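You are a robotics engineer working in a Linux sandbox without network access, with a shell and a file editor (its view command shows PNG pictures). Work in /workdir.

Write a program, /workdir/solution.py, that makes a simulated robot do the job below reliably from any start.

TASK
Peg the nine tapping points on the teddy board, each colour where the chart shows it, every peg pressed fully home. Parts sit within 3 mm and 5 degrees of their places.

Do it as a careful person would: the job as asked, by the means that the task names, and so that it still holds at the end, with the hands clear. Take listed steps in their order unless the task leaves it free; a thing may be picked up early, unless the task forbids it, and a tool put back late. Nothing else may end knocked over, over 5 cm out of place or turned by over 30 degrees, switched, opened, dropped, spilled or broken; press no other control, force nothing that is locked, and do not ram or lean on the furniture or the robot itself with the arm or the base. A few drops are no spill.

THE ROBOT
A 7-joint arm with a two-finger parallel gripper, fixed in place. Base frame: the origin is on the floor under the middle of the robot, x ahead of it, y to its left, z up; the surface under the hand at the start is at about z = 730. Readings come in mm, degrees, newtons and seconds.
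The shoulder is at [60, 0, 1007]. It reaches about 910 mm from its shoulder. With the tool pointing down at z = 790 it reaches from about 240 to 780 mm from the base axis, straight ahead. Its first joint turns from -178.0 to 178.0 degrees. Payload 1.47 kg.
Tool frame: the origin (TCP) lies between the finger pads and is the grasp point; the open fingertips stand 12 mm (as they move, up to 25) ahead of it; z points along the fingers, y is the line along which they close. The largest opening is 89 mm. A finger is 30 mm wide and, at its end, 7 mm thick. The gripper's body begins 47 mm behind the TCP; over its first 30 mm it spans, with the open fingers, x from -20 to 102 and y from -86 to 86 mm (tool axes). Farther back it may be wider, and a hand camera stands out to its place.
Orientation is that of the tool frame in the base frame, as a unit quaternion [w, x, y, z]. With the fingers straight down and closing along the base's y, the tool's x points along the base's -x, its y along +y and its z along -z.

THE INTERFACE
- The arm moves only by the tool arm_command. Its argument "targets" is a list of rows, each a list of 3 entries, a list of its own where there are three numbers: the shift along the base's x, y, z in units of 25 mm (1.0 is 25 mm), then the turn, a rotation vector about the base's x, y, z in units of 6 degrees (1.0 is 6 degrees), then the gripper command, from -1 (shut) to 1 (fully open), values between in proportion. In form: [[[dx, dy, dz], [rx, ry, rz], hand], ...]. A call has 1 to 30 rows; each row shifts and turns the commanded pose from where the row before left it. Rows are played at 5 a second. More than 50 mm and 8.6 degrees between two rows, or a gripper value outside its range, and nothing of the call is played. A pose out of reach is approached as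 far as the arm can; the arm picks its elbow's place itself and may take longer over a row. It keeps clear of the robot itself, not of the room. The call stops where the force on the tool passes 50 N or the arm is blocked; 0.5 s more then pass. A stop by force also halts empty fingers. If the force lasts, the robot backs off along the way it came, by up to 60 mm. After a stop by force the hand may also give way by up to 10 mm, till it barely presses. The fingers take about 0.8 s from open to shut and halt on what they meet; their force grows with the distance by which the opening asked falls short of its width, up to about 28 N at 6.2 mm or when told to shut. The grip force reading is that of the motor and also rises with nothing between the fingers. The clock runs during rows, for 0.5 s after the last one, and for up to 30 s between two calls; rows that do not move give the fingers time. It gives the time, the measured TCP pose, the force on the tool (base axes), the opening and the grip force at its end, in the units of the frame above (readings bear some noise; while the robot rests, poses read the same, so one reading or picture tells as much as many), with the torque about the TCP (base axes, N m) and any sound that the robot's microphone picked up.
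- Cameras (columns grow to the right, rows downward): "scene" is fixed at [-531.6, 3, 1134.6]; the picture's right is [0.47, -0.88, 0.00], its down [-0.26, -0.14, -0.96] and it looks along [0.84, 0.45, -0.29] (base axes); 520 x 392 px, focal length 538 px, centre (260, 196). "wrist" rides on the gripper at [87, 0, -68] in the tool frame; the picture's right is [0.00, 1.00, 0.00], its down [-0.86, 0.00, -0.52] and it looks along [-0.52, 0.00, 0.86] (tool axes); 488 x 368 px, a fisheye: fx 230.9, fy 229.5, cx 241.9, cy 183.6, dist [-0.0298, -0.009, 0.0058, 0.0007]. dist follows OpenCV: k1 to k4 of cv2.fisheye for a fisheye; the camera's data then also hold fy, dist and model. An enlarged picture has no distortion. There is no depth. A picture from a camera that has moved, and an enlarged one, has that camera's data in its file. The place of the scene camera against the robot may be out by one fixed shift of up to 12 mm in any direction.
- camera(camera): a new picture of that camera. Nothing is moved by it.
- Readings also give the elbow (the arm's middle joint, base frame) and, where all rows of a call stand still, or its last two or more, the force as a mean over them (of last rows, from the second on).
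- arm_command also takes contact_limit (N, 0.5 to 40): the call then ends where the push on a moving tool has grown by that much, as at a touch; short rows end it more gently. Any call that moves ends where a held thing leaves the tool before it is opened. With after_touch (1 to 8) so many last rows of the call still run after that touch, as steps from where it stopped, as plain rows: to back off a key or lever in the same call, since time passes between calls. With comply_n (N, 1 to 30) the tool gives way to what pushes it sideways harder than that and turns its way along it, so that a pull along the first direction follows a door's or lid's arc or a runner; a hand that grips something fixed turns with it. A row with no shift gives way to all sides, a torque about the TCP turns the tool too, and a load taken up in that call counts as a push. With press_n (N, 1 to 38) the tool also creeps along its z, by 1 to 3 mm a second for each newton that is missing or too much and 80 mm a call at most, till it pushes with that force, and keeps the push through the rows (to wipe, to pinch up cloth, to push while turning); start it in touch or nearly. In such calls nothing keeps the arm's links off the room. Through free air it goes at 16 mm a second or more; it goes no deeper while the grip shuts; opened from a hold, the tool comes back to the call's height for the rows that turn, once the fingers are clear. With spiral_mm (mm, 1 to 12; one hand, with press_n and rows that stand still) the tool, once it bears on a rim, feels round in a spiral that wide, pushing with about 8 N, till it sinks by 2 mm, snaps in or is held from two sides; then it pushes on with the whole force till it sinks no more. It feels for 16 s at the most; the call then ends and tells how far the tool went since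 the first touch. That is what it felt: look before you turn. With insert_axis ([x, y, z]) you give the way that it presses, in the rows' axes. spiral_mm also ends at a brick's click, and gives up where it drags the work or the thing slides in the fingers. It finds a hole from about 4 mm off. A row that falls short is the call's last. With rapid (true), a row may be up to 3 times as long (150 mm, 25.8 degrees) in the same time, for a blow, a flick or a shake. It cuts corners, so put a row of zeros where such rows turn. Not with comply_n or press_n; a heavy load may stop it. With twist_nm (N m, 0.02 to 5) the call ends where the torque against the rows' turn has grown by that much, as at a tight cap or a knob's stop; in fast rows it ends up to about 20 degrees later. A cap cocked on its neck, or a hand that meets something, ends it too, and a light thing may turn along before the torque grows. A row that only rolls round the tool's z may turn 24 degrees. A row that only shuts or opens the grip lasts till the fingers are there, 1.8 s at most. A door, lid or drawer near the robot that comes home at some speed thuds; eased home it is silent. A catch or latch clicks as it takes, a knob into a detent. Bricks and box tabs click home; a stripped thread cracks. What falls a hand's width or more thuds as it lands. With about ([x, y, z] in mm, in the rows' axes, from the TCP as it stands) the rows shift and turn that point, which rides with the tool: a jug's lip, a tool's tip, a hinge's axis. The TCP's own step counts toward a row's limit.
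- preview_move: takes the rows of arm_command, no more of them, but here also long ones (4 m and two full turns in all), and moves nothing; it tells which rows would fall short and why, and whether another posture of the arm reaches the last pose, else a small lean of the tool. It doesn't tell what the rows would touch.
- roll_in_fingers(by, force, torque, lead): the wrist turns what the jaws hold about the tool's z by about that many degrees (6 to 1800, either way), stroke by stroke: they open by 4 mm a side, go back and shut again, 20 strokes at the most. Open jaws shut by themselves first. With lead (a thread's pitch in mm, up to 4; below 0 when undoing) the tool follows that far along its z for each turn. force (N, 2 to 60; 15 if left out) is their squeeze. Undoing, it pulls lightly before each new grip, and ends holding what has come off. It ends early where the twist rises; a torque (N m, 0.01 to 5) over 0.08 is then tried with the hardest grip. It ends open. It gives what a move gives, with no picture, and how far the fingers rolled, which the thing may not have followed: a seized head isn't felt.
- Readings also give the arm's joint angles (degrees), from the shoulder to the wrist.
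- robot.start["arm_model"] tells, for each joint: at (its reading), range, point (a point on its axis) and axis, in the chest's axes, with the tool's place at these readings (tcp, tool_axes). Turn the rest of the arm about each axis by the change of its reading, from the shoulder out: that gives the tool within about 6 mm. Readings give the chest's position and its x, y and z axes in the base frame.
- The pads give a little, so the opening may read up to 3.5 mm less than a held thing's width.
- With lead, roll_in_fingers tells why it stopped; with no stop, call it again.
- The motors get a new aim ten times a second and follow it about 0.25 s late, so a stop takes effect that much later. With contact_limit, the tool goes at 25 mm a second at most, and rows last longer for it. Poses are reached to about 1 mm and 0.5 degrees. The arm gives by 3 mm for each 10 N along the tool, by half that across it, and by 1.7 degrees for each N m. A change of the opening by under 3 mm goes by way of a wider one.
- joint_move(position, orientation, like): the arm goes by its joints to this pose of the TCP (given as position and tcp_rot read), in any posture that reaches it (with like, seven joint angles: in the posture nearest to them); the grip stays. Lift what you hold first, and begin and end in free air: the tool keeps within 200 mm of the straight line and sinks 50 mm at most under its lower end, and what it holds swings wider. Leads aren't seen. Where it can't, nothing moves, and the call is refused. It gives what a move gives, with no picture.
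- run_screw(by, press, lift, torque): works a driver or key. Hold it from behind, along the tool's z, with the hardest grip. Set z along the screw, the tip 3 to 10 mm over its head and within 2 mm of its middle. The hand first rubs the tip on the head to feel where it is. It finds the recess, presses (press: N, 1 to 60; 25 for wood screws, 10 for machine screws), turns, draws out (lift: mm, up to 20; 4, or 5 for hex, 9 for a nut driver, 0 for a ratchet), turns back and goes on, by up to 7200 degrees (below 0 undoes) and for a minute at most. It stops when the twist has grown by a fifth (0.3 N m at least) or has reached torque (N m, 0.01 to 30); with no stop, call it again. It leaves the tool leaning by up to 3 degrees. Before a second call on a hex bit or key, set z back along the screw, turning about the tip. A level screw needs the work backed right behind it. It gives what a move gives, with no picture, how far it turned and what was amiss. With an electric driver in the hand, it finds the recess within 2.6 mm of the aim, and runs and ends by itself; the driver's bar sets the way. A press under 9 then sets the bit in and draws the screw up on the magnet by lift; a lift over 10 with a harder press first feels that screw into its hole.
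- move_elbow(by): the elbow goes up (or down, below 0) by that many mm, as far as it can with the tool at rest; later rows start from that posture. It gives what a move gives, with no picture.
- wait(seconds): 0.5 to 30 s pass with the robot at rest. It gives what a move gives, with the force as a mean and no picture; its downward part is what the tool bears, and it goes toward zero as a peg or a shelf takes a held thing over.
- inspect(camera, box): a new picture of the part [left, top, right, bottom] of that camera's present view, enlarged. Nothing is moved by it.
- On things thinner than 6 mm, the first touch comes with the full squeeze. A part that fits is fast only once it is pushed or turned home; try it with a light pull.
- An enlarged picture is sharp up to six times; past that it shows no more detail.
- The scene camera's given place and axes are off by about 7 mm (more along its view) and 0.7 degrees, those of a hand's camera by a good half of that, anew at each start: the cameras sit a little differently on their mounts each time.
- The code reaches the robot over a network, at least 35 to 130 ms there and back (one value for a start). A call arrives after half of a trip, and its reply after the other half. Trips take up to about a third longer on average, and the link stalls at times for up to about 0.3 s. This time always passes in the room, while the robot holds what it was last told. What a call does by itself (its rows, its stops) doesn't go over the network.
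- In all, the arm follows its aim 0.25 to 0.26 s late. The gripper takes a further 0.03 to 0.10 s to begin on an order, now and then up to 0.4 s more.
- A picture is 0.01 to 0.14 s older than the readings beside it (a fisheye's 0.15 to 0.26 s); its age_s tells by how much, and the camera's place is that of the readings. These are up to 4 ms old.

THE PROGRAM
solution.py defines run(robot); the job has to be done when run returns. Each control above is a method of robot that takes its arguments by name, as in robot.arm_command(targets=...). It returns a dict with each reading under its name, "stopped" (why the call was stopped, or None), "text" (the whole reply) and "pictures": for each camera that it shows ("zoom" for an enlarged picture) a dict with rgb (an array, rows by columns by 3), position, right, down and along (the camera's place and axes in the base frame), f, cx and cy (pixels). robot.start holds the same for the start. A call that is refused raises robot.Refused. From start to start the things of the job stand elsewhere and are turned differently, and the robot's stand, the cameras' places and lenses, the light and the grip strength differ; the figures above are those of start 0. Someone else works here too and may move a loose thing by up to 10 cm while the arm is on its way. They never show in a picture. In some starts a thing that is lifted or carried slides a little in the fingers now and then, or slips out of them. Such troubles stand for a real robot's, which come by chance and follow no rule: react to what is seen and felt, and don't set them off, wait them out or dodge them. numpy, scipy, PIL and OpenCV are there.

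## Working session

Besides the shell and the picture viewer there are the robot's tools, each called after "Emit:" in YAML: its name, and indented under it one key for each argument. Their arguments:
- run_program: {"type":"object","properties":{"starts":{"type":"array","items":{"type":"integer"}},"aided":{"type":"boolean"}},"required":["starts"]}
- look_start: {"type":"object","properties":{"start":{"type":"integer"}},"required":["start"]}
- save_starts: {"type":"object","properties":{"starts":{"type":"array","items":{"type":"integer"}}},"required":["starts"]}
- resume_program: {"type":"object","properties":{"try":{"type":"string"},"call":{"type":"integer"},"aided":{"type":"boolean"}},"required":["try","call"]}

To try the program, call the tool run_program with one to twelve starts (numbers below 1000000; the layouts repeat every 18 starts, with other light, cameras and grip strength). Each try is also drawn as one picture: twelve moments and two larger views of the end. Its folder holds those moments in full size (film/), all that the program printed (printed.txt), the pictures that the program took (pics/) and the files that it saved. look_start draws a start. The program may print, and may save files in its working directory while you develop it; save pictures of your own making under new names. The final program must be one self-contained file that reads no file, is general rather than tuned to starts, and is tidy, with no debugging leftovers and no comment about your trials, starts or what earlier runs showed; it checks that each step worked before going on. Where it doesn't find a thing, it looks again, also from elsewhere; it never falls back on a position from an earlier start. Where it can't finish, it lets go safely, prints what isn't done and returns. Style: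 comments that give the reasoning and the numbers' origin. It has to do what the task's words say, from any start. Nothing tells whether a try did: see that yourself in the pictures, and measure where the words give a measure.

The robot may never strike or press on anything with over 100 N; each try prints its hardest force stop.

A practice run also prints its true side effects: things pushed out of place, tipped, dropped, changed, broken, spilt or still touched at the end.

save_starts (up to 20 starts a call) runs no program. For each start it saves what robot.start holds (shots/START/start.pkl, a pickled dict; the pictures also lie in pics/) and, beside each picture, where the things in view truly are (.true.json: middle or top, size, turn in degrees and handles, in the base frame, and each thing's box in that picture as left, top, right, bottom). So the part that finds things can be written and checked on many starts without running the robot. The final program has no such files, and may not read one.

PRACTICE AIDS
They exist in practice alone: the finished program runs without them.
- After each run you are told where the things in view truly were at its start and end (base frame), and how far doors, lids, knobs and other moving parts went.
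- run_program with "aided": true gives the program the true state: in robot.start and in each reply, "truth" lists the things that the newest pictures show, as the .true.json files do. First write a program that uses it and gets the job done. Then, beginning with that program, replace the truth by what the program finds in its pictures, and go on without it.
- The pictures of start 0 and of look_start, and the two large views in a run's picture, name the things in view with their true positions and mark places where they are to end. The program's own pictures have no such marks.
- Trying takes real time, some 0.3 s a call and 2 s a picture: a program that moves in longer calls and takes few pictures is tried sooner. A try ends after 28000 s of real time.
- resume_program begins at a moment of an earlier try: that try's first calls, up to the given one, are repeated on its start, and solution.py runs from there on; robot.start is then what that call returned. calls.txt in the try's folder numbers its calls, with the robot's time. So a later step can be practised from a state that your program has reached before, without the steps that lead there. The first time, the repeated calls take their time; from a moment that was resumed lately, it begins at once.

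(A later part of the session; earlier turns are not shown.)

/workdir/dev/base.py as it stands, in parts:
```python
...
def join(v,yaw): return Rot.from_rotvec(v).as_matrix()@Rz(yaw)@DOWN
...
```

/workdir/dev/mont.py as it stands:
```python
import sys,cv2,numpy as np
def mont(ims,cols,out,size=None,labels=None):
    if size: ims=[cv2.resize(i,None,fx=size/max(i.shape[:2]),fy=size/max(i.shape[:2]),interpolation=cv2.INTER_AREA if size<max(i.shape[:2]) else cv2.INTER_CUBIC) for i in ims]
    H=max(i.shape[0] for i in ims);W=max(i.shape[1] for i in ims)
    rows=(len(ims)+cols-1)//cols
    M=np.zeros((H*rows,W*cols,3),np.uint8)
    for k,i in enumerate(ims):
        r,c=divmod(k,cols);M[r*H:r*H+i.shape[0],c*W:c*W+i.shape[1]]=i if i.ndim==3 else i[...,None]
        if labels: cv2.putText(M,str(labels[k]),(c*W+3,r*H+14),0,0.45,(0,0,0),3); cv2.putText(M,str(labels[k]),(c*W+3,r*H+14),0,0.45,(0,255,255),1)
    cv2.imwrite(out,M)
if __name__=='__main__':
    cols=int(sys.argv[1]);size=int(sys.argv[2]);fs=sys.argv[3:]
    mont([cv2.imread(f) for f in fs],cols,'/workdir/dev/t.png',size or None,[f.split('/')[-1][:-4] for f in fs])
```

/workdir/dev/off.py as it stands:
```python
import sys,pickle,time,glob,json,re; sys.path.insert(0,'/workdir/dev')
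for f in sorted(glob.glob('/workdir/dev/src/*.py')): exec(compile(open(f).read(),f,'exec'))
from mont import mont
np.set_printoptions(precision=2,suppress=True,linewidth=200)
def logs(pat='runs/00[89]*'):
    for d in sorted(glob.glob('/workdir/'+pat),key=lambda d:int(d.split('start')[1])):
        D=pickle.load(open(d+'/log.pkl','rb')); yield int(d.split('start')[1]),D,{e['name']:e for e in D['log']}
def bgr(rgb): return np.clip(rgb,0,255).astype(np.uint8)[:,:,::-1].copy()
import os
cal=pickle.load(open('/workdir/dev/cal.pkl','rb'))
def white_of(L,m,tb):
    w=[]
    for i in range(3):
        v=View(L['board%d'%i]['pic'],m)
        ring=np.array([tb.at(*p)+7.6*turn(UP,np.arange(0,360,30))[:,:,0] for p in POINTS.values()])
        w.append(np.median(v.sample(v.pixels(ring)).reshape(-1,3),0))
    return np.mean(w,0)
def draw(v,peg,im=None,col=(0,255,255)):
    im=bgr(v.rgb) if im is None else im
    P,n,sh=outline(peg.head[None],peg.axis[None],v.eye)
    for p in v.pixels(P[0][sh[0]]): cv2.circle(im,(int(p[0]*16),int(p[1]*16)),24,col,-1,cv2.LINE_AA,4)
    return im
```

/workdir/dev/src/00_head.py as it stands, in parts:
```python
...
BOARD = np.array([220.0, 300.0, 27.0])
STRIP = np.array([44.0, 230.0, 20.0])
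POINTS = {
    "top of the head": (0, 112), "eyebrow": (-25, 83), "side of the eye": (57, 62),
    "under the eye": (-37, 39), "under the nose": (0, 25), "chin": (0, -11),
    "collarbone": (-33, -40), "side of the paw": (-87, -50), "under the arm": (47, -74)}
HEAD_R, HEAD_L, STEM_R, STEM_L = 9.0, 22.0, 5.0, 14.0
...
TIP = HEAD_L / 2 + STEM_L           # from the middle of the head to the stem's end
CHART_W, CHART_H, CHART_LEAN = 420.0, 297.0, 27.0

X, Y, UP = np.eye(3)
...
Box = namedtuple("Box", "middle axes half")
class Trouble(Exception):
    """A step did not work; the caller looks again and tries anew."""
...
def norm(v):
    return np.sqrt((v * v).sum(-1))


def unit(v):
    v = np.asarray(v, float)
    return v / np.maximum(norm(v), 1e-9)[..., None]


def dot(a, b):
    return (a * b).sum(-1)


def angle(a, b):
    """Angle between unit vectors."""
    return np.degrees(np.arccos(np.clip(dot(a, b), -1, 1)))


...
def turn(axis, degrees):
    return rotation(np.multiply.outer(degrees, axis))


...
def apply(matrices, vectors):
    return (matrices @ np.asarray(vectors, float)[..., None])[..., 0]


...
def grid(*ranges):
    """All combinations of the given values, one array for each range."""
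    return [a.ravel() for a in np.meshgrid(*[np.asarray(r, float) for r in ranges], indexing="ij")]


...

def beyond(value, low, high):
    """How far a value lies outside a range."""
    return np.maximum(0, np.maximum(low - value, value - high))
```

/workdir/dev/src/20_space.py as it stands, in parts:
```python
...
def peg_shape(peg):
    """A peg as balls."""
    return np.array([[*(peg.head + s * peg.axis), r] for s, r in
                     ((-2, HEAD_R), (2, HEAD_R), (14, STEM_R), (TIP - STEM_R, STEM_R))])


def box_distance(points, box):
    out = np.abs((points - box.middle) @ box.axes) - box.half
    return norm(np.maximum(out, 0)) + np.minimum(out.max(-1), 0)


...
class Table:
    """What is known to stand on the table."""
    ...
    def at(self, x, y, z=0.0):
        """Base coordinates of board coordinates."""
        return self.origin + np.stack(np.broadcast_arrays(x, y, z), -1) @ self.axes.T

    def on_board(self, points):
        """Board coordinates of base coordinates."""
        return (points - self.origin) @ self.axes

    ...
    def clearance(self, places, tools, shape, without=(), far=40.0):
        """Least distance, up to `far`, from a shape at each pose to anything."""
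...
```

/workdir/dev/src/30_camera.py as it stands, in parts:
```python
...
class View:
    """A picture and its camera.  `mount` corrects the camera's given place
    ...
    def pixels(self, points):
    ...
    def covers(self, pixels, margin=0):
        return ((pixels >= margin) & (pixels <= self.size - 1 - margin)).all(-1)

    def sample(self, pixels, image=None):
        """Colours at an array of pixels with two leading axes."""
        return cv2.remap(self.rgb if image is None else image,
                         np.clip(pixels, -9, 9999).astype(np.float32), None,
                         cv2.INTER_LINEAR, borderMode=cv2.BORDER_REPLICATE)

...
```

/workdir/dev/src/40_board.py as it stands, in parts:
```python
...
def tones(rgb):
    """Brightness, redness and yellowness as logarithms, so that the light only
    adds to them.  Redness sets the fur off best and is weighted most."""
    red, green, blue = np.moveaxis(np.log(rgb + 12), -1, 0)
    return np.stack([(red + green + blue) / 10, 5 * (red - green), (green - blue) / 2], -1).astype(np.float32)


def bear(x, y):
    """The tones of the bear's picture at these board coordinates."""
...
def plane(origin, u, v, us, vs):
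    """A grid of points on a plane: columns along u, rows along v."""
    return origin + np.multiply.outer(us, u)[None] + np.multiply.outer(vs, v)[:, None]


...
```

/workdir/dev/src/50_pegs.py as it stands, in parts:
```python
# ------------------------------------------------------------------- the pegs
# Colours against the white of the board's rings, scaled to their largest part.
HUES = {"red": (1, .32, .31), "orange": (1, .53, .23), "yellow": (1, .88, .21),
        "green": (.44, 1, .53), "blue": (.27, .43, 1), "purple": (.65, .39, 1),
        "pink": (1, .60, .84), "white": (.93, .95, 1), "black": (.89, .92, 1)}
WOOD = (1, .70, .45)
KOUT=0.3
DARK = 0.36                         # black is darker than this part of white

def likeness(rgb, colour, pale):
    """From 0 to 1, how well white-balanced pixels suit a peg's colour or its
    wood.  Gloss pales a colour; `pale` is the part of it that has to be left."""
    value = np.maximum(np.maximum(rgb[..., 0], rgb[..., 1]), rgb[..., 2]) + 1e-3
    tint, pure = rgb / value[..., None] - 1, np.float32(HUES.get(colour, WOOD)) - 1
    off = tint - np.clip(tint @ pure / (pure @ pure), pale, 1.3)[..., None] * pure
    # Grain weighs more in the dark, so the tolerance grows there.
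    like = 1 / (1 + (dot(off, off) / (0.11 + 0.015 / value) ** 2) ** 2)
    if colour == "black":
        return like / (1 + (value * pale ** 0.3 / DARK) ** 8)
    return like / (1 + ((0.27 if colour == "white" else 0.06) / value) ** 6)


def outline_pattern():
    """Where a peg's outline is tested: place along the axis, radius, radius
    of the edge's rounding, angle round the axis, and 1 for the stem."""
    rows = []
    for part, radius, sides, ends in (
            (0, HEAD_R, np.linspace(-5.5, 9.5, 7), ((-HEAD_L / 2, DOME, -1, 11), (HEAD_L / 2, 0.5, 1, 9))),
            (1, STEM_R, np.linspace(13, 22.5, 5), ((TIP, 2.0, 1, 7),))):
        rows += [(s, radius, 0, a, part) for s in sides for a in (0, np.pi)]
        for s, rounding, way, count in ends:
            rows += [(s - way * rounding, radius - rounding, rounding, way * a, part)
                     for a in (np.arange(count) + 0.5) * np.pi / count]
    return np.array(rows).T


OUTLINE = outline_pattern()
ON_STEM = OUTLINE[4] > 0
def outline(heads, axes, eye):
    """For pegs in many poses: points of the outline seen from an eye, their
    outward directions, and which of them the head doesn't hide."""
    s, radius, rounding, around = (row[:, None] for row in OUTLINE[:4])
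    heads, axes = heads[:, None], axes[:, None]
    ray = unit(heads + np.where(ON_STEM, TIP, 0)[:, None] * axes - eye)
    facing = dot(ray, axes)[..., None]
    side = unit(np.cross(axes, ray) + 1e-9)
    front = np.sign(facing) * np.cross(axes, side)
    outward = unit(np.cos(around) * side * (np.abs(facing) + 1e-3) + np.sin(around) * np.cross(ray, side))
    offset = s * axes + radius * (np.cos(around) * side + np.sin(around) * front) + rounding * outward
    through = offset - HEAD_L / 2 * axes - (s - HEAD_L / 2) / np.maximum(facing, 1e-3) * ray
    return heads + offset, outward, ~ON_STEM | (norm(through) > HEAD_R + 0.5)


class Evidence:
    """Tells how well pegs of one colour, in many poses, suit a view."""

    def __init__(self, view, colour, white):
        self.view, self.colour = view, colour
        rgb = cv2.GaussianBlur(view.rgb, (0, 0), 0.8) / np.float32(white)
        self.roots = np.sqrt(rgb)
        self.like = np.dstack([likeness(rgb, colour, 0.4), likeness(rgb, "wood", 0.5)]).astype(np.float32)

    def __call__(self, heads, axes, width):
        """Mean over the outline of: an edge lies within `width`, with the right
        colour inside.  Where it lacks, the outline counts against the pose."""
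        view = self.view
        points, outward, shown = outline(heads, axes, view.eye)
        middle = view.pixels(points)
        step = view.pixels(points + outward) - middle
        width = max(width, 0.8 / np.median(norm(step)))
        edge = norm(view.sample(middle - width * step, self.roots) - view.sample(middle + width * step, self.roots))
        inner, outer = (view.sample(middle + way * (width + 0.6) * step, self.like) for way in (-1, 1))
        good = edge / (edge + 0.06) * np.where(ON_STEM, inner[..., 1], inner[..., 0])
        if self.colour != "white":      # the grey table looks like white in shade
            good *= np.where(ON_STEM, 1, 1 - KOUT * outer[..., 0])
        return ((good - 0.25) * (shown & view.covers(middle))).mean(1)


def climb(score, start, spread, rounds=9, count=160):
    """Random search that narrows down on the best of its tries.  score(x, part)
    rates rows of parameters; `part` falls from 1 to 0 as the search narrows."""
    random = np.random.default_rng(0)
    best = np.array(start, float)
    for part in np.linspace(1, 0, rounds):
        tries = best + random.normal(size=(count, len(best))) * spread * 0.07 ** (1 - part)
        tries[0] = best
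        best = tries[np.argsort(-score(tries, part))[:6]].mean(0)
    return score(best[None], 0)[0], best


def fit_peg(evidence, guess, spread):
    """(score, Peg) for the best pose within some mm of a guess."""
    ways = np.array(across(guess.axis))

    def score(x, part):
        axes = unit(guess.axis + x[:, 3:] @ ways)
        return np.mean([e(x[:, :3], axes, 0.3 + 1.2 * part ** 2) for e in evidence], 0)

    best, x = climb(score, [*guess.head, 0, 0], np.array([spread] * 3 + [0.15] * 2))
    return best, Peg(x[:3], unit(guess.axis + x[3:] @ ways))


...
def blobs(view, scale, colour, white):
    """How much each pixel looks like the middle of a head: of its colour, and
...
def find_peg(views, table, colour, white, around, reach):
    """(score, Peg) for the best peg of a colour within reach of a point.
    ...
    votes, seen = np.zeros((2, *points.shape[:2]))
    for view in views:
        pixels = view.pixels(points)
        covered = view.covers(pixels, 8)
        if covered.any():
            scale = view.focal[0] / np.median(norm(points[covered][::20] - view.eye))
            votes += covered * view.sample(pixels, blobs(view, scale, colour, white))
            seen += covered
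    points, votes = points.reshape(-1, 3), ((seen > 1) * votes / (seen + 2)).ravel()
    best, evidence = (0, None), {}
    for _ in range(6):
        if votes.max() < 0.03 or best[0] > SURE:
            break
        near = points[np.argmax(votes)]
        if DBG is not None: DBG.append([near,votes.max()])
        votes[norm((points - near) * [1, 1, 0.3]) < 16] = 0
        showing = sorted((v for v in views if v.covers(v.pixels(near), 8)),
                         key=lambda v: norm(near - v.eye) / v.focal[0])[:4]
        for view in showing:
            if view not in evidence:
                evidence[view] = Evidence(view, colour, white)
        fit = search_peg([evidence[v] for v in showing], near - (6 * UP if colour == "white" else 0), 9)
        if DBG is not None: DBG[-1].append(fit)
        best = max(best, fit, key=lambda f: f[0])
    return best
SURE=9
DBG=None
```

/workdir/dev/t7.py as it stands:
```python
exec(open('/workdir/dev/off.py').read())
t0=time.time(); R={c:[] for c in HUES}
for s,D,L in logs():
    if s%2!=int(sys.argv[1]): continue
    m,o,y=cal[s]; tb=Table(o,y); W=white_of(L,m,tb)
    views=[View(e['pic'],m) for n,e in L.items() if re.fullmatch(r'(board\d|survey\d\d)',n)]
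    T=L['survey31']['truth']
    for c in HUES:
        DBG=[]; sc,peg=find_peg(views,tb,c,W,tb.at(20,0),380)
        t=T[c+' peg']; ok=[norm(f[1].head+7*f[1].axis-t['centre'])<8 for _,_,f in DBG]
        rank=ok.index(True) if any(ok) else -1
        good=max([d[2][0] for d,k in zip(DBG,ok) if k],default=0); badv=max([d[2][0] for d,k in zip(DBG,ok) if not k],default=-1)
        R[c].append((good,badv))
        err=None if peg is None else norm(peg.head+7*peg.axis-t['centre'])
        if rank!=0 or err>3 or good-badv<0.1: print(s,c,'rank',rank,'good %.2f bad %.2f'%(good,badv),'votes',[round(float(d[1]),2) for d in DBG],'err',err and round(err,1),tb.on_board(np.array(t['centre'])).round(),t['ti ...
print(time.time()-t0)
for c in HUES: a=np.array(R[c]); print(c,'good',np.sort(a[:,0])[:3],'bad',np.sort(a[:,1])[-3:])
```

```bash
cd /workdir; cat > dev/t8.py <<'E'
exec(open('/workdir/dev/off.py').read())
want={17:'black',11:'black',3:'black',1:'orange',10:'orange'}; ims=[]; labs=[]
for s,D,L in logs():
    if s not in want: continue
    c=want[s]
    m,o,y=cal[s]; tb=Table(o,y); W=white_of(L,m,tb)
    views=[View(e['pic'],m) for n,e in L.items() if re.fullmatch(r'(board\d|survey\d\d)',n)]
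    DBG=[]; sc,peg=find_peg(views,tb,c,W,tb.at(20,0),380)
    for near,vote,(sc,peg) in DBG[:(4 if c=='black' else 3)]:
        sh=sorted((v for v in views if v.covers(v.pixels(near), 8)),key=lambda v: norm(near - v.eye) / v.focal[0])[:2]
        for v in sh:
            im=cv2.copyMakeBorder(draw(v,peg),60,60,60,60,0); x,y=v.pixels(near).astype(int)+60
            ims.append(im[y-60:y+60,x-60:x+60]); labs.append('%d %.2f %.2f %s T%d'%(s,vote,sc,tb.on_board(peg.head).astype(int),angle(peg.axis,-UP)))
mont(ims,8,'dev/t.png',225,labs)
E
python3 dev/t8.py
```

```text
(no output)
```

View /workdir/dev/t.png

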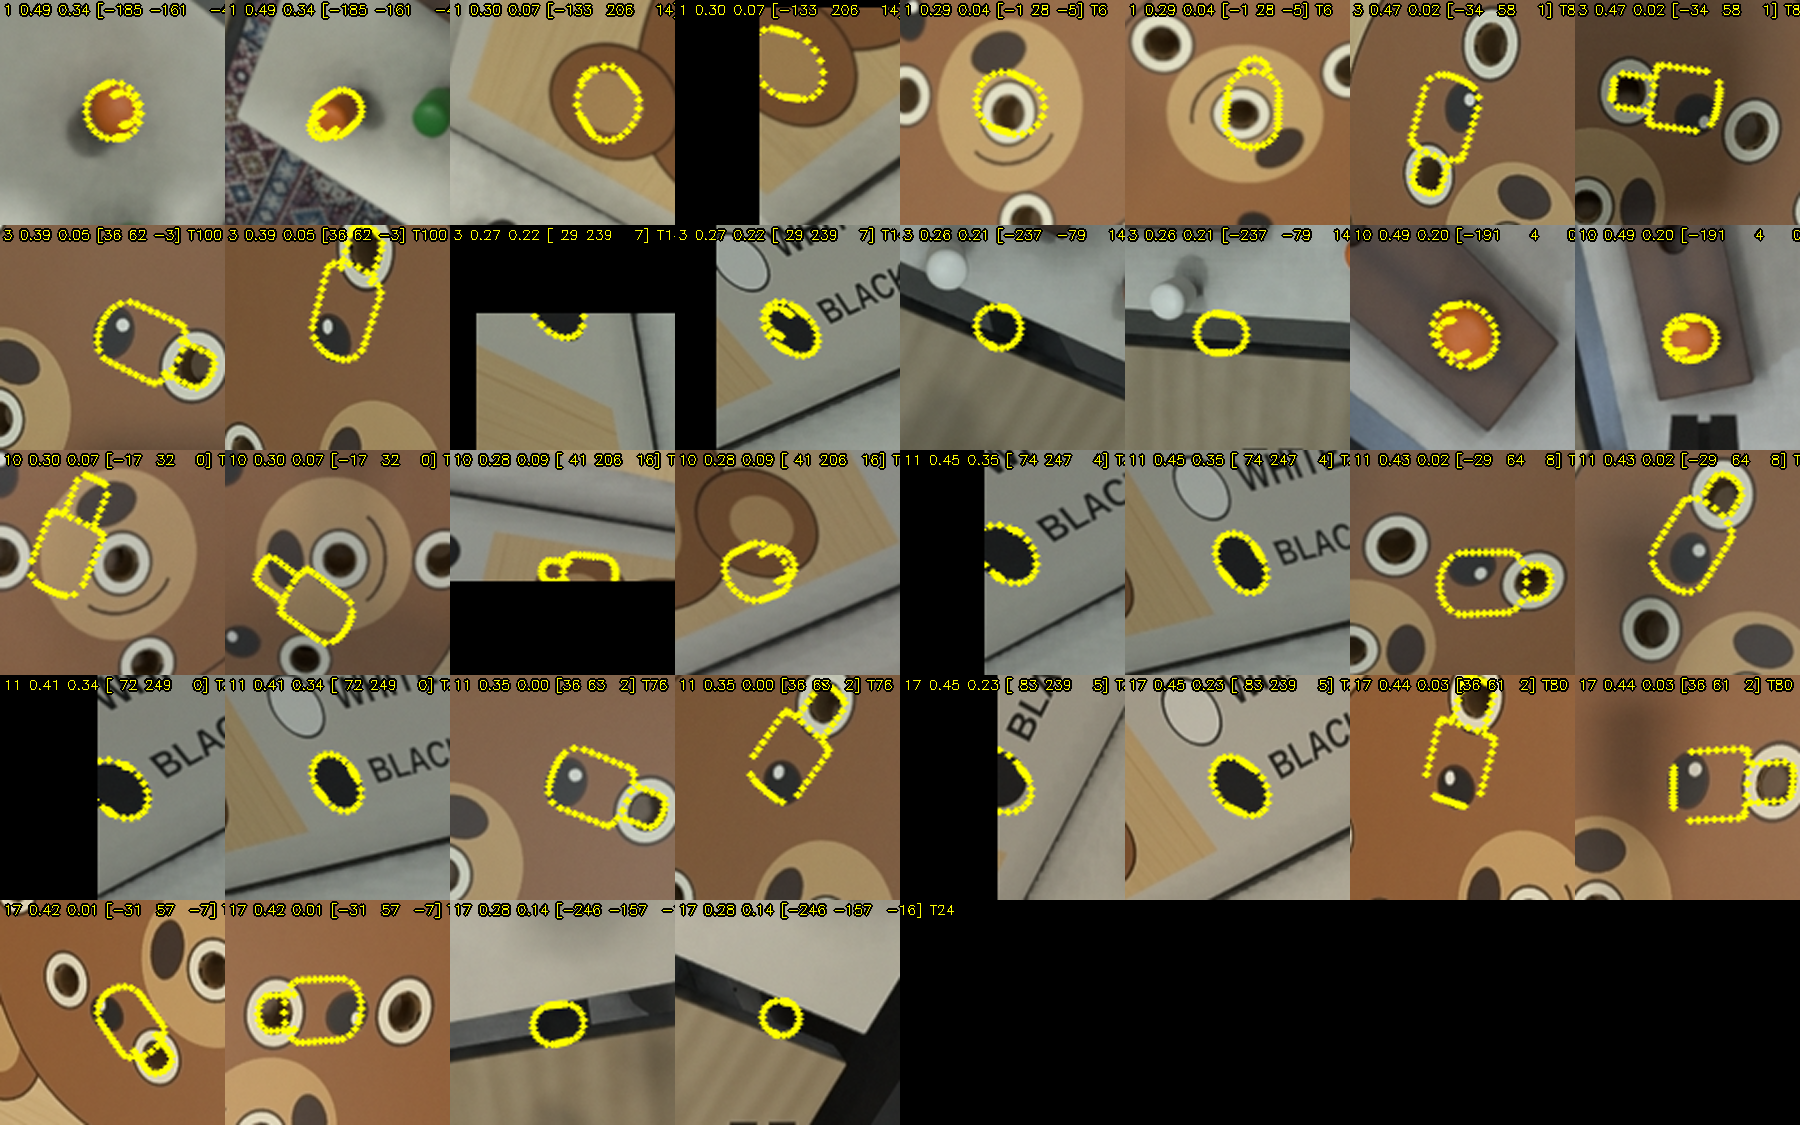

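```bash
cd /workdir; cat > dev/t9.py <<'E'
exec(open('/workdir/dev/off.py').read())
x,y=grid(np.arange(-108,109,4),np.arange(-148,149,4)); tpl=bear(x,y); tpl-=tpl.mean(0); tpl/=np.linalg.norm(tpl)
ims=[]
for s,D,L in logs('runs/009*'):
    m,o,yw=cal[s]; tb=Table(o,yw); t=L['survey31']['truth']['points chart']
    v=View(L['chart']['pic'],m); T=tones(cv2.GaussianBlur(v.rgb,(0,0),1.5))
    A=turn(UP,t['yaw']); foot=np.array([*t['centre'][:2],730])-A[:,1]*96.5
    def frame(p):
        B=turn(UP,t['yaw']+p[:,3])@turn(X,-27-p[:,4]); return foot+apply(B,np.stack([p[:,0],0*p[:,0],p[:,1]],1)),B
    def score(p,part):
        c,B=frame(p); P=c[:,None]+p[:,2,None,None]/100*(x[:,None]*B[:,None,:,0]+y[:,None]*B[:,None,:,2])
        a=v.sample(v.pixels(P),T); a=a-a.mean(1,keepdims=True); return (a*tpl).sum((1,2))/np.sqrt((a*a).sum((1,2)))
    sc,p=climb(score,[-98,157,90,0,0],np.array([4,4,2,2,2]),rounds=12,count=60); print(s,round(sc,2),p,t['size'],tb.on_board(foot).round(),t['yaw']-round(yw))
    c,B=frame(p[None]); ims.append(bgr(v.sample(v.pixels(plane(foot,B[0][:,0],B[0][:,2],np.arange(-230,231.),np.arange(310,-20,-1.))))))
mont(ims[:6],3,'dev/t.png')
E
python3 dev/t9.py
```

```text
0 0.47 [-100.13  161.42   94.19    0.48   -4.05] [420.0, 193.0, 265.0] [ 96. 220. -27.] 0.0
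1 0.49 [-97.61 161.36  94.     0.38  -0.35] [420.0, 193.0, 265.0] [ 17. 196. -26.] 4.0
3 0.48 [-98.24 162.51  94.02  -0.47  -4.19] [420.0, 193.0, 265.0] [  3. 223. -27.] 5.0
4 0.48 [-100.02  160.89   94.42   -0.09   -1.05] [420.0, 193.0, 265.0] [ 77. 226. -27.] -7.0
5 0.5 [-98.59 159.36  91.71   0.2    0.19] [420.0, 193.0, 265.0] [ 92. 225. -27.] 10.0
7 0.5 [-99.35 156.95  93.09   0.02   0.53] [420.0, 193.0, 265.0] [ 26. 224. -27.] -6.0
8 0.49 [-99.05 158.48  93.48   0.08   0.75] [420.0, 193.0, 265.0] [-13. 233. -27.] -7.0
10 0.47 [-98.15 163.48  96.12   0.66  -1.68] [420.0, 193.0, 265.0] [ 95. 211. -27.] 4.0
14 0.48 [-98.74 162.46  95.52  -0.27  -3.72] [420.0, 193.0, 265.0] [ 49. 234. -27.] -2.0
15 0.49 [-95.99 162.94  95.83   0.23  -5.24] [420.0, 193.0, 265.0] [  8. 267. -27.] -11.0
17 0.5 [-99.05 157.46  92.63   0.24   0.41] [420.0, 193.0, 265.0] [ 59. 222. -27.] 8.0
29 0.48 [-97.83 164.21  94.33  -0.08  -5.21] [420.0, 193.0, 265.0] [ 47. 232. -27.] -5.0
```

View /workdir/dev/t.png

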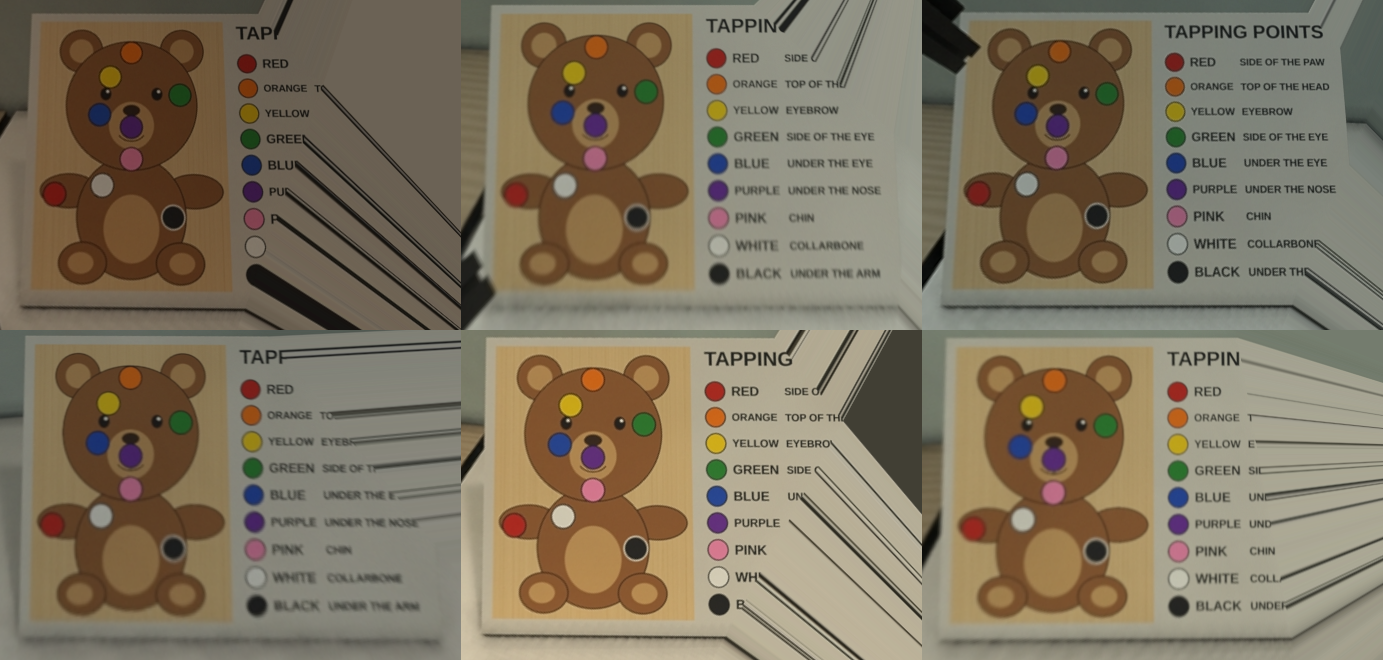

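```bash
cd /workdir; cat > dev/t9.py <<'E'
exec(open('/workdir/dev/off.py').read())
x,y=grid(np.arange(-118,119,4),np.arange(-158,159,4))
k=np.min([np.hypot(x-a,y-b) for a,b in POINTS.values()],0)>17; x,y=x[k],y[k]
tpl=bear(x,y); tpl-=tpl.mean(0); tpl/=np.linalg.norm(tpl)
for s,D,L in logs('runs/009*'):
    m,o,yw=cal[s]; tb=Table(o,yw); t=L['survey31']['truth']['points chart']
    vs=[View(L[n]['pic'],m) for n in ('chart','board0_whole')]; Ts=[tones(cv2.GaussianBlur(v.rgb,(0,0),1.0)) for v in vs]
    A=turn(UP,t['yaw']); foot=np.array([*t['centre'][:2],730])-A[:,1]*96.5
    def frame(p):
        B=turn(UP,t['yaw']+p[:,3])@turn(X,-27-p[:,4]); return foot+apply(B,np.stack([p[:,0],p[:,5],p[:,1]],1)),B
    def score(p,part):
        c,B=frame(p); P=c[:,None]+p[:,2,None,None]/100*(x[:,None]*B[:,None,:,0]+y[:,None]*B[:,None,:,2]); r=0
        for v,T in zip(vs[:1],Ts):
            a=v.sample(v.pixels(P),T); a=a-a.mean(1,keepdims=True); r=r+(a*tpl).sum((1,2))/np.sqrt((a*a).sum((1,2)))
        return r
    sc,p=climb(score,[-98,157,90,0,0,0],np.array([3,3,0,2,2,5]),rounds=14,count=50); print(s,round(sc,2),p)
E
python3 dev/t9.py
```

```text
0 0.96 [-99.3  157.32  90.    -0.06   2.53  -8.71]
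1 0.95 [-96.51 160.6   90.     0.37   2.84  -7.03]
3 0.96 [-98.22 158.8   90.    -0.5    2.59  -7.18]
4 0.95 [-100.1   160.29   90.     -0.42    2.59   -9.34]
5 0.96 [-98.93 159.36  90.    -0.22   2.53  -7.32]
7 0.95 [-97.62 158.33  90.     0.2    2.75  -8.73]
8 0.96 [-96.47 158.83  90.     0.23   2.72  -8.49]
10 0.96 [-98.   161.18  90.     0.4    2.68  -9.37]
14 0.96 [-97.3  158.94  90.    -0.33   2.39  -9.19]
15 0.96 [-95.55 158.64  90.     0.28   2.41  -9.52]
17 0.95 [-98.55 158.8   90.     0.13   2.67  -8.6 ]
29 0.96 [-97.6  159.15  90.    -0.38   2.3   -7.21]
```

```bash
cd /workdir; python3 - <<'E'
s=open('dev/t9.py').read()
s=s.replace("for n in ('chart','board0_whole')]","for n in ('chart','board0_whole','survey10','survey11','board1','board2')]")
s=s.replace("""        for v,T in zip(vs[:1],Ts):
            a=v.sample(v.pixels(P),T); a=a-a.mean(1,keepdims=True); r=r+(a*tpl).sum((1,2))/np.sqrt((a*a).sum((1,2)))
""","""        for v,T in zip(vs,Ts):
            k=v.covers(v.pixels(P[0]),20)
            if k.sum()<400: continue
            b=tpl[k]-tpl[k].mean(0); b/=np.linalg.norm(b)
            a=v.sample(v.pixels(P[:,k]),T); a=a-a.mean(1,keepdims=True); r=r+(a*b).sum((1,2))/np.sqrt((a*a).sum((1,2)))
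""").replace("[-98,157,90,0,0,0],np.array([3,3,0,2,2,5]),rounds=14,count=50","[-98,160,91,0,2.6,-4],np.array([2,2,1,1,1,4]),rounds=25,count=40")
open('dev/t9.py','w').write(s)
E
python3 dev/t9.py
```

```text
0 1.92 [-99.02 156.59  92.08  -0.04   3.47  -3.05]
1 3.82 [-97.72 157.89  92.27   0.52   3.57  -0.91]
3 3.74 [-98.92 158.26  92.28  -0.23   3.4   -0.53]
4 2.74 [-99.82 157.64  91.85  -0.3    3.44  -3.99]
5 2.88 [-98.75 158.77  91.93  -0.42   3.29  -3.07]
7 2.87 [-99.15 157.3   91.79   0.32   3.38  -3.88]
8 2.81 [-99.14 157.79  92.2    0.3    3.28  -2.24]
10 2.39 [-96.86 157.1   92.28   0.04   2.89  -1.8 ]
14 2.89 [-99.14 157.39  92.06  -0.43   3.16  -3.59]
15 1.57 [-96.67 156.56  92.21   0.1    1.76  -2.53]
17 3.66 [-99.22 156.99  92.18  -0.04   3.39  -3.46]
29 2.59 [-99.26 158.73  92.09  -0.64   3.55  -4.35]
```

```bash
cd /workdir; python3 - <<'E'
p='dev/src/00_head.py'; s=open(p).read()
s=s.replace("CHART_W, CHART_H, CHART_LEAN = 420.0, 297.0, 27.0\n","""CHART = np.array([420.0, 100.0, 297.0])     # an A3 sheet, and room for the prop behind it
CHART_LEAN = 30.0
""")
s=s.replace('''def beyond(value, low, high):''','''def climb(score, start, spread, rounds=9, count=160):
    """Random search that narrows down on the best of its tries.  score(x, part)
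    rates rows of parameters; `part` falls from 1 to 0 as the search narrows."""
    random = np.random.default_rng(0)
    best = np.array(start, float)
    for part in np.linspace(1, 0, rounds):
        tries = best + random.normal(size=(count, len(best))) * spread * 0.07 ** (1 - part)
        tries[0] = best
        best = tries[np.argsort(-score(tries, part))[:6]].mean(0)
    return score(best[None], 0)[0], best


def beyond(value, low, high):''')
open(p,'w').write(s)
p='dev/src/50_pegs.py'; s=open(p).read()
s=s.replace(s[s.index('def climb('):s.index('def fit_peg(')],'')
colours=s[s.index('# Colours against the white'):s.index('def outline_pattern')]
s=s.replace(colours,'')
s=s.replace('''    through = offset - HEAD_L / 2 * axes - (s - HEAD_L / 2) / np.maximum(facing, 1e-3) * ray
''','''    through = offset - HEAD_L / 2 * axes - (s - HEAD_L / 2) / (facing + 1e-9) * ray
''').replace("and which of them the head doesn't hide.","and which of them lie clear of the head.")
s=s.replace('KOUT * outer','0.3 * outer').replace('likeness(rgb, "wood", 0.5)','likeness(rgb, "stem", 0.5)')
s=s.replace('''    points, votes = points.reshape(-1, 3), ((seen > 1) * votes / (seen + 2)).ravel()
''','''    points, votes = points.reshape(-1, 3), ((seen > 1) * votes / (seen + 2)).ravel()
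    points, votes = points[votes > 0.03], votes[votes > 0.03]
    # Print on the board or the chart is no peg: a head stands off them.
    votes *= np.min([box_distance(points, box) for box in table.boxes()], 0) > 6
''').replace("if votes.max() < 0.03 or best[0] > SURE:","if not votes.any() or best[0] > SURE:")
s=s.replace('''        best = max(best, fit, key=lambda f: f[0])
    return best
SURE=9''','''        if table.clearance(np.zeros((1, 3)), np.eye(3)[None], peg_shape(fit[1])[:2] * [1, 1, 1, 0], HUES)[0] > 2:
            best = max(best, fit, key=lambda f: f[0])
    return best
SURE=9''')
open(p,'w').write(s)
p='dev/src/30_camera.py'; s=open(p).read()
s=s.rstrip('\n')+'\n\n\n'+colours.replace('KOUT=0.3\n','').replace('WOOD = (1, .70, .45)\n','WOODS = {"stem": (1, .70, .45), "strip": (1, .70, .60)}\n').replace("HUES.get(colour, WOOD)","{**HUES, **WOODS}[colour]").replace("suit a peg's colour or its\n    wood.  Gloss","suit a peg's colour or a\n    wood.  Gloss")
open(p,'w').write(s)
E
cat > dev/src/45_chart.py <<'E'
def ring_white(views, table):
    """The colour that white has in this light, from the board's rings."""
    rings = table.at(*np.array(list(POINTS.values())).T)[:, None] + 7.6 * turn(UP, np.arange(0, 360, 30))[:, :, 0]
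    return np.median([view.sample(view.pixels(rings)) for view in views], (0, 1, 2))


def read_chart(view, table, white):
    """Finds the chart by its picture of the board; gives its Box and, for each
    colour, the name of the point that has a dot of it."""
    def panel(poses):
        axes = turn(UP, table.yaw + poses[:, 2]) @ turn(X, -CHART_LEAN)
        return table.at(poses[:, 0], poses[:, 1], -BOARD[2]), axes

    def printed(poses, x, y):
        # The picture has 0.92 of the board's size and lies on the sheet's left half.
        foot, axes = panel(poses)
        return foot[:, None] + np.stack([0.92 * x - 99, 0 * x, 0.92 * y + 157.5], 1) @ np.swapaxes(axes, 1, 2)

    spots = np.array(list(POINTS.values()), float)
    x, y = grid(np.arange(-116, 117, 8), np.arange(-156, 157, 8))
    bare = np.hypot(x[:, None] - spots[:, 0], y[:, None] - spots[:, 1]).min(1) > 17
    x, y = x[bare], y[bare]
    template = unit((bear(x, y) - bear(x, y).mean(0)).ravel())
    picture = tones(cv2.GaussianBlur(view.rgb, (0, 0), 2))

    def score(poses, _=None):
        shown = view.sample(view.pixels(printed(poses, x, y)), picture)
        return unit((shown - shown.mean(1, keepdims=True)).reshape(len(poses), -1)) @ template

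    poses = np.stack(grid(range(-160, 241, 16), range(170, 341, 14), (-14, 0, 14)), 1)
    start = poses[np.argmax(np.concatenate([score(part) for part in np.array_split(poses, 8)]))]
    match, pose = climb(score, start, np.array([10, 10, 6]), rounds=12, count=80)
    x, y = grid((-4, 0, 4), (-4, 0, 4))
    pixels = view.pixels(np.concatenate([printed(pose[None], a + x, b + y) for a, b in spots]))
    if match < 0.8 or not view.covers(pixels).all():
        raise Trouble("the chart was not seen")
    # The sheet leans out of the light, so its brightest dots set the level.
    dots = np.median(view.sample(pixels), 1) / white
    dots /= np.sort(dots.max(1))[-2]
    like = np.array([likeness(dots, colour, 0.8) for colour in HUES])
    colours, places = linear_sum_assignment(-np.log(like + 1e-6))
    if like[colours, places].min() < 0.05:
        raise Trouble("the chart's colours were not made out")
    if DBG is not None: DBG.append((match,pose,like[colours, places].min()))
    foot, axes = panel(pose[None])
    return (Box(foot[0] + axes[0] @ (CHART * [0, 0.5, 0.5]), axes[0], CHART / 2),
            {list(HUES)[c]: list(POINTS)[p] for c, p in zip(colours, places)})


def find_strips(views, table, white):
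    """Boxes for the brown strips, one on each side of the board, from the step
    between brown and grey along their outlines."""
    browns = [likeness(cv2.GaussianBlur(view.rgb, (0, 0), 1) / np.float32(white), "strip", 0.6).astype(np.float32)
              for view in views]
    outward = np.repeat([X, -X, Y, -Y], (9, 9, 3, 3), 0)
    lengthwise = np.concatenate([np.linspace(-0.9, 0.9, n) for n in (9, 9, 3, 3)])
    rim = (outward + lengthwise[:, None] * np.cross(UP, outward)) * STRIP / 2

    def score(poses, part):
        axes = np.swapaxes(turn(UP, table.yaw + poses[:, 2]), 1, 2)
        feet, ways = table.at(poses[:, :1], poses[:, 1:2], -BOARD[2]) + rim @ axes, outward @ axes
        steps = seen = 0
        for view, brown in zip(views, browns):
            # A side that faces the eye ends at its foot, any other at its top.
            edge = feet + (dot(ways, view.eye - feet) < 0)[..., None] * STRIP[2] * UP
            inner, outer = (view.pixels(edge + way * (1.2 + 8 * part) * ways) for way in (-1, 1))
            covered = view.covers(inner) & view.covers(outer)
            steps += covered * (view.sample(inner, brown) - view.sample(outer, brown))
            seen += covered
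        return (steps / np.maximum(seen, 1)).mean(1)

    strips = []
    for side in (-1, 1):
        poses = np.stack(grid(side * np.arange(135, 270, 10), range(-120, 141, 16), range(-24, 25, 8)), 1)
        match, pose = climb(score, poses[np.argmax(score(poses, 1))], np.array([5, 9, 4]))
        if DBG is not None: DBG.append((match,pose))
        if match > 0.3:
            strips.append(Box(table.at(*pose[:2], STRIP[2] / 2 - BOARD[2]), turn(UP, table.yaw + pose[2]), STRIP / 2))
    return strips


def find_clutter(views, table, white):
    """Boxes round the other things, which are brightly coloured, wider than a
    peg and no higher than a strip: where every view shows colour at that height."""
    step, ticks = 2.0, np.arange(-440, 441, 2.0)
    points = plane(table.at(0, 0, STRIP[2] - BOARD[2] - 4), X, Y, ticks, ticks)
    coloured, seen = np.zeros((2, *points.shape[:2]))
    for view in views:
        pixels = view.pixels(points)
        rgb = view.sample(pixels) / white
        coloured += view.covers(pixels) & (rgb.min(-1) + 0.03 < 0.66 * rgb.max(-1))
        seen += view.covers(pixels)
    known = np.min([box_distance(points, box) for box in table.boxes()], 0) < 10
    mask = ((coloured > 0.7 * seen) & ~known).astype(np.uint8)
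    for action, size in ((cv2.MORPH_OPEN, 2), (cv2.MORPH_CLOSE, 5)):    # specks go, lettering fills
        mask = cv2.morphologyEx(mask, action, np.ones((size, size), np.uint8))
    boxes = []
    for contour in cv2.findContours(mask, cv2.RETR_EXTERNAL, cv2.CHAIN_APPROX_SIMPLE)[0]:
        middle, size, yaw = cv2.minAreaRect(contour)
        if step * min(size) > 36 and cv2.contourArea(contour) > 0.6 * size[0] * size[1]:
            place = points[0, 0, :2] + step * np.array(middle)
            boxes.append(Box(np.append(place, table.z + STRIP[2] / 2), turn(UP, yaw),
                             np.append(step * np.array(size), STRIP[2]) / 2))
    return boxes


E
cat > dev/t9.py <<'E'
exec(open('/workdir/dev/off.py').read())
M={}; ims=[]
for s,D,L in logs():
    m,o,yw=cal[s]; tb=Table(o,yw); W=white_of(L,m,tb); T=L['survey31']['truth']; DBG=[]; t0=time.time()
    views=[View(e['pic'],m) for n,e in L.items() if re.fullmatch(r'(board\d|survey\d\d)',n)]
    out=''
    if 'chart' in L:
        tb.chart,names=read_chart(View(L['chart']['pic'],m),tb,W); t=T['points chart']
        A=turn(UP,t['yaw']); foot=tb.on_board(np.array([*t['centre'][:2],730])-A[:,1]*96.5)
        out+='chart %.2f %s like %.2f %s'%(DBG[0][0],DBG[0][1]-[foot[0],foot[1],t['yaw']-yw],DBG[0][2],''.join(v[-1] for v in names.values())); DBG=[]
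    else:
        t=T.get('points chart',dict(centre=tb.at(20,330),yaw=yw)); A=turn(UP,t['yaw']); B=A@turn(X,-30); tb.chart=Box(np.array([*t['centre'][:2],730])-A[:,1]*98+B@(CHART*[0,.5,.5]),B,CHART/2)
    tb.clutter=find_strips(views,tb,W)
    for b,d in zip(tb.clutter,DBG):
        t=min((t for n,t in T.items() if 'strip' in n),key=lambda t:norm(t['centre']-b.middle))
        out+=' | %.2f %s %.1f'%(d[0],(b.middle-t['centre'])[:2].round(1),(yw+d[1][2]-t['yaw']+45)%90-45)
    cl=find_clutter(views,tb,W); tb.clutter+=cl
    print(s,out,[(*tb.on_board(b.middle)[:2].astype(int).tolist(),*(2*b.half[:2]).astype(int).tolist()) for b in cl],round(time.time()-t0,1))
    M[s]=(tb.chart,tb.clutter)
pickle.dump({s:(tuple(a),[tuple(c) for c in b]) for s,(a,b) in M.items()},open('dev/maps.pkl','wb'))
E
python3 dev/t9.py
```

```text
0 chart 0.95 [-0.4  -2.18 -0.08] like 0.99 wdweeenem | 0.58 [-0.1 -1.9] 0.0 | 0.56 [-0.2 -0.7] -0.1 [(327, 126, 45, 45), (321, 42, 42, 42), (314, -63, 61, 86)] 1.1
1 chart 0.94 [ 0.53 -0.34  0.22] like 0.99 wdweeenem | 0.38 [-0.5 -0. ] 0.3 | 0.30 [-1.2  0.7] 0.2 [(317, 41, 42, 40), (310, -63, 86, 60), (323, 126, 45, 45)] 0.9
3 chart 0.95 [-2.01  0.44 -0.72] like 0.99 wdweeenem | 0.40 [ 0.8 -0.9] 0.2 | 0.37 [0.1 0.1] 0.0 [(328, 126, 46, 43), (321, 42, 42, 42), (314, -62, 59, 86)] 1.0
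4 chart 0.94 [-0.57 -1.65 -0.32] like 0.99 wdweeenem | 0.48 [-1.6  0. ] 0.3 | 0.50 [-0.1  0.8] -0.0 [(317, 42, 41, 42), (309, -62, 85, 60), (323, 126, 45, 45)] 0.9
5 chart 0.96 [ 0.82  0.77 -0.12] like 0.99 wdweeenem | 0.58 [ 0.9 -0. ] 0.1 | 0.64 [0.7 0.6] -0.1 [(327, 126, 45, 44), (320, 42, 40, 42), (404, -75, 40, 40), (314, -62, 60, 87)] 1.2
7 chart 0.95 [-1.63 -1.7   0.07] like 0.99 wdweeenem | 0.48 [-2.3 -1. ] -0.2 | 0.61 [-0.9  0.2] -0.1 [(324, 126, 44, 46), (311, -62, 86, 62)] 0.9
8 chart 0.95 [-1.84  0.04  0.  ] like 0.99 wdweeenem | 0.51 [-0.8 -0.9] 0.1 | 0.50 [-1.   0.3] 0.0 [(326, 126, 46, 44), (321, 42, 42, 42), (314, -62, 60, 86)] 0.9
10 chart 0.95 [ 2.91 -1.45  0.59] like 0.98 wdweeenem | 0.44 [-1.8 -0.9] 0.0 | 0.52 [-0.7 -0.7] -0.0 [(317, 41, 42, 40), (310, -62, 87, 60), (323, 127, 45, 45)] 1.1
11  | 0.43 [-0.  -2.5] 0.2 | 0.34 [-0.6 -1.3] 0.0 [(327, 127, 44, 44), (320, 42, 40, 42), (314, -62, 60, 87)] 0.7
13  | 0.48 [-0.1 -1. ] 0.4 | 0.46 [-0.5 -0.2] -0.1 [(326, 128, 44, 46), (321, 42, 40, 44), (403, -74, 42, 38), (314, -62, 61, 87)] 0.7
14 chart 0.95 [-0.69 -1.84 -0.46] like 0.99 wdweeenem | 0.57 [ 0.3 -1.2] -0.2 | 0.53 [ 0.  -1.4] -0.1 [(326, 128, 44, 46), (320, 42, 40, 42), (407, -72, 46, 46), (314, -62, 61, 87)] 0.9
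15 chart 0.95 [-0.89 -1.03  0.12] like 0.99 wdweeenem | 0.51 [ 0.4 -1.4] 0.1 | 0.45 [ 0.2 -0.8] -0.1 [(338, 149, 44, 46), (334, 64, 42, 42), (327, -41, 61, 86)] 0.9
16  | 0.51 [ 0.3 -0.4] 0.1 | 0.50 [0.2 0.5] -0.2 [(326, 127, 45, 45), (320, 42, 40, 42), (404, -75, 40, 40), (313, -62, 61, 86)] 0.7
17 chart 0.95 [-0.2  -2.14  0.08] like 0.99 wdweeenem | 0.54 [-0.7 -1.7] 0.2 | 0.58 [-0.5  0.8] -0.1 [(328, 126, 46, 44), (321, 41, 40, 42), (314, -62, 61, 87)] 0.9
29 chart 0.95 [-1.14  0.42 -0.5 ] like 1.00 wdweeenem | 0.66 [0.5 0.5] 0.1 | 0.61 [0.4 0.6] -0.0 [(325, 127, 46, 43), (320, 42, 40, 42), (406, -72, 46, 44), (314, -62, 60, 87)] 0.9
```

```bash
cd /workdir; python3 - <<'E'
p='dev/src/45_chart.py'; s=open(p).read()
s=s.replace("if match > 0.3:","if match > 0.2:").replace("rgb.min(-1) + 0.03 < 0.66 * rgb.max(-1)","rgb.min(-1) + 0.03 < 0.72 * rgb.max(-1)")
s=s.replace("if step * min(size) > 36 and cv2","if 36 < step * min(size) < 100 and cv2")
open(p,'w').write(s)
p='dev/src/50_pegs.py'; s=open(p).read()
old=s[s.index('    s, radius, rounding, around = '):s.index('class Evidence')]
new='''    s, radius, rounding, around = OUTLINE[:4]
    cos, sin = np.cos(around), np.sin(around)
    ray = unit(heads + 5 * axes - eye)
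    facing = dot(ray, axes)[:, None] + 1e-9
    side = unit(np.cross(axes, ray) + 1e-9)
    frame = np.stack([axes, side, np.sign(facing) * np.cross(axes, side)], 1)
    # Seen aslant, each end is an ellipse; these are its normals.
    normals = unit(np.stack(np.broadcast_arrays(cos * (np.abs(facing) + 1e-3), sin), -1))
    outward = normals @ np.stack([side, np.cross(ray, side)], 1)
    points = heads[:, None] + np.stack([s, radius * cos, radius * sin], 1) @ frame + rounding[:, None] * outward
    past_head = radius * sin + (s - HEAD_L / 2) * np.sqrt(np.maximum(1 / facing ** 2 - 1, 0))
    return points, outward, ~ON_STEM | (np.hypot(radius * cos, past_head) > HEAD_R + 0.5)


'''
s=s.replace(old,new)
s=s.replace("for _ in range(6):","for _ in range(4):")
open(p,'w').write(s)
p='dev/src/00_head.py'; s=open(p).read()
s=s.replace("return np.sqrt((v * v).sum(-1))","return np.sqrt(dot(v, v))").replace("    return (a * b).sum(-1)",'    return np.einsum("...i,...i", a, b)')
open(p,'w').write(s)
s=open('dev/t7.py').read()
s=s.replace("    T=L['survey31']['truth']\n","    T=L['survey31']['truth']; a,b=pickle.load(open('dev/maps.pkl','rb'))[s]; tb.chart=Box(*a); tb.clutter=[Box(*c) for c in b]\n")
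s=s.replace("ok=[norm(f[1].head+7*f[1].axis-t['centre'])<8 for _,_,f in DBG]","DBG=[d for d in DBG if tb.clearance(np.zeros((1, 3)), np.eye(3)[None], peg_shape(d[2][1])[:2] * [1, 1, 1, 0], HUES)[0] > 2]; ok=[norm(f[1].head+7*f[1].axis-t['centre'])<8 for _,_,f in DBG]").replace("good-badv<0.1","good-badv<0.07")
open('dev/t7.py','w').write(s)
E
export OMP_NUM_THREADS=1 OPENBLAS_NUM_THREADS=1; (python3 dev/t7.py 0 > /tmp/a0 2>&1 & python3 dev/t7.py 1 > /tmp/a1 2>&1; wait); cut -c1-200 /tmp/a0 /tmp/a1
```

```text
0 green rank 0 good 0.25 bad 0.19 votes [0.46, 0.17, 0.13, 0.09] err 1.5 [-223.  -60.   -9.] 0
4 green rank 1 good 0.15 bad 0.19 votes [0.51, 0.27, 0.16] err 11.7 [-171.  110.   -3.] 0
4 white rank 0 good 0.20 bad 0.19 votes [0.65, 0.25, 0.25, 0.24] err 4.1 [-222.    3.   -9.] 0
10 yellow rank 0 good 0.22 bad 0.15 votes [0.59, 0.15, 0.13, 0.1] err 1.0 [136. -30.  -9.] 0
138.43873739242554
red good [0.35 0.36 0.36] bad [0.1  0.18 0.21]
orange good [0.19 0.34 0.35] bad [0.08 0.09 0.1 ]
yellow good [0.22 0.29 0.3 ] bad [0.11 0.15 0.16]
green good [0.15 0.25 0.27] bad [0.15 0.19 0.19]
blue good [0.23 0.27 0.27] bad [0.08 0.13 0.13]
purple good [0.2  0.28 0.3 ] bad [0.04 0.07 0.1 ]
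pink good [0.11 0.19 0.2 ] bad [0.07 0.07 0.12]
white good [0.2  0.21 0.24] bad [0.13 0.15 0.19]
black good [0.34 0.35 0.35] bad [0.19 0.23 0.23]
3 blue rank 0 good 0.26 bad 0.23 votes [0.63, 0.19, 0.12, 0.11] err 1.5 [-135.  -32.   -9.] 0
3 white rank 0 good 0.29 bad 0.07 votes [0.71, 0.36, 0.34] err 3.2 [-226.  -52.   -9.] 0
3 black rank 1 good 0.33 bad 0.26 votes [0.26, 0.25, 0.23, 0.2] err 0.8 [-225.   79.   -9.] 0
5 pink rank 0 good 0.21 bad 0.17 votes [0.4, 0.15, 0.15, 0.13] err 1.3 [252.  12.  -9.] 0
7 white rank 0 good 0.24 bad 0.19 votes [0.65, 0.27] err 1.5 [-226.   63.   -9.] 0
7 black rank 1 good 0.26 bad 0.24 votes [0.41, 0.3, 0.3, 0.27] err 0.6 [ -78. -177.   -9.] 0
11 white rank 0 good 0.24 bad 0.09 votes [0.49, 0.25, 0.25] err 5.0 [-224. -170.   -9.] 0
13 white rank 0 good 0.23 bad 0.16 votes [0.6, 0.38, 0.37] err 1.4 [-209.  -24.   -9.] 0
17 black rank -1 good 0.00 bad 0.16 votes [0.28, 0.26, 0.25] err 124.1 [-227.  175.   -9.] 0
29 yellow rank 0 good 0.32 bad 0.29 votes [0.62, 0.18, 0.16, 0.13] err 1.7 [217. -52.  -9.] 0
29 white rank 0 good 0.25 bad -0.00 votes [0.5, 0.24] err 3.8 [-224. -172.   -9.] 0
29 black rank 0 good 0.24 bad 0.22 votes [0.33, 0.22, 0.22] err 3.6 [-129.  -19.  -18.] 90
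194.66986727714539
red good [0.32 0.32 0.35] bad [0.15 0.16 0.18]
orange good [0.24 0.26 0.32] bad [0.08 0.09 0.1 ]
yellow good [0.26 0.29 0.29] bad [0.07 0.15 0.29]
green good [0.29 0.3  0.34] bad [0.07 0.12 0.24]
blue good [0.24 0.26 0.26] bad [0.21 0.22 0.23]
purple good [0.25 0.28 0.29] bad [0.12 0.13 0.17]
pink good [0.16 0.16 0.19] bad [0.09 0.09 0.17]
white good [0.21 0.23 0.24] bad [0.14 0.16 0.19]
black good [0.   0.24 0.25] bad [0.24 0.25 0.26]
```

```bash
cd /workdir; cat > dev/t8.py <<'E'
exec(open('/workdir/dev/off.py').read())
ims=[]; labs=[]
for s,D,L in logs():
    if s not in (17,3,7,29,1): continue
    m,o,y=cal[s]; tb=Table(o,y); W=white_of(L,m,tb); t=L['survey31']['truth']['black peg']; near=np.array(t['centre'])+[0,0,7*(t['tilt']<9)]
    views=[View(e['pic'],m) for n,e in L.items() if re.fullmatch(r'(board\d|survey\d\d)',n)]
    sh=[v for v in views if v.covers(v.pixels(near), 8)]
    for v in (sh+sh)[:4]:
        b=blobs(v,v.focal[0]/norm(near-v.eye),'black',W); x,y=v.pixels(near).astype(int)+60
        for im in (bgr(v.rgb),bgr(np.dstack([b,b,likeness(v.rgb/W,'black',.7)])*255)):
            im=cv2.copyMakeBorder(im,60,60,60,60,0); ims.append(im[y-60:y+60,x-60:x+60]); labs.append('%d n%d %.2f'%(s,len(sh),b[y-60,x-60]))
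mont(ims,8,'dev/t.png',170,labs)
E
python3 dev/t8.py
```

```text
(no output)
```

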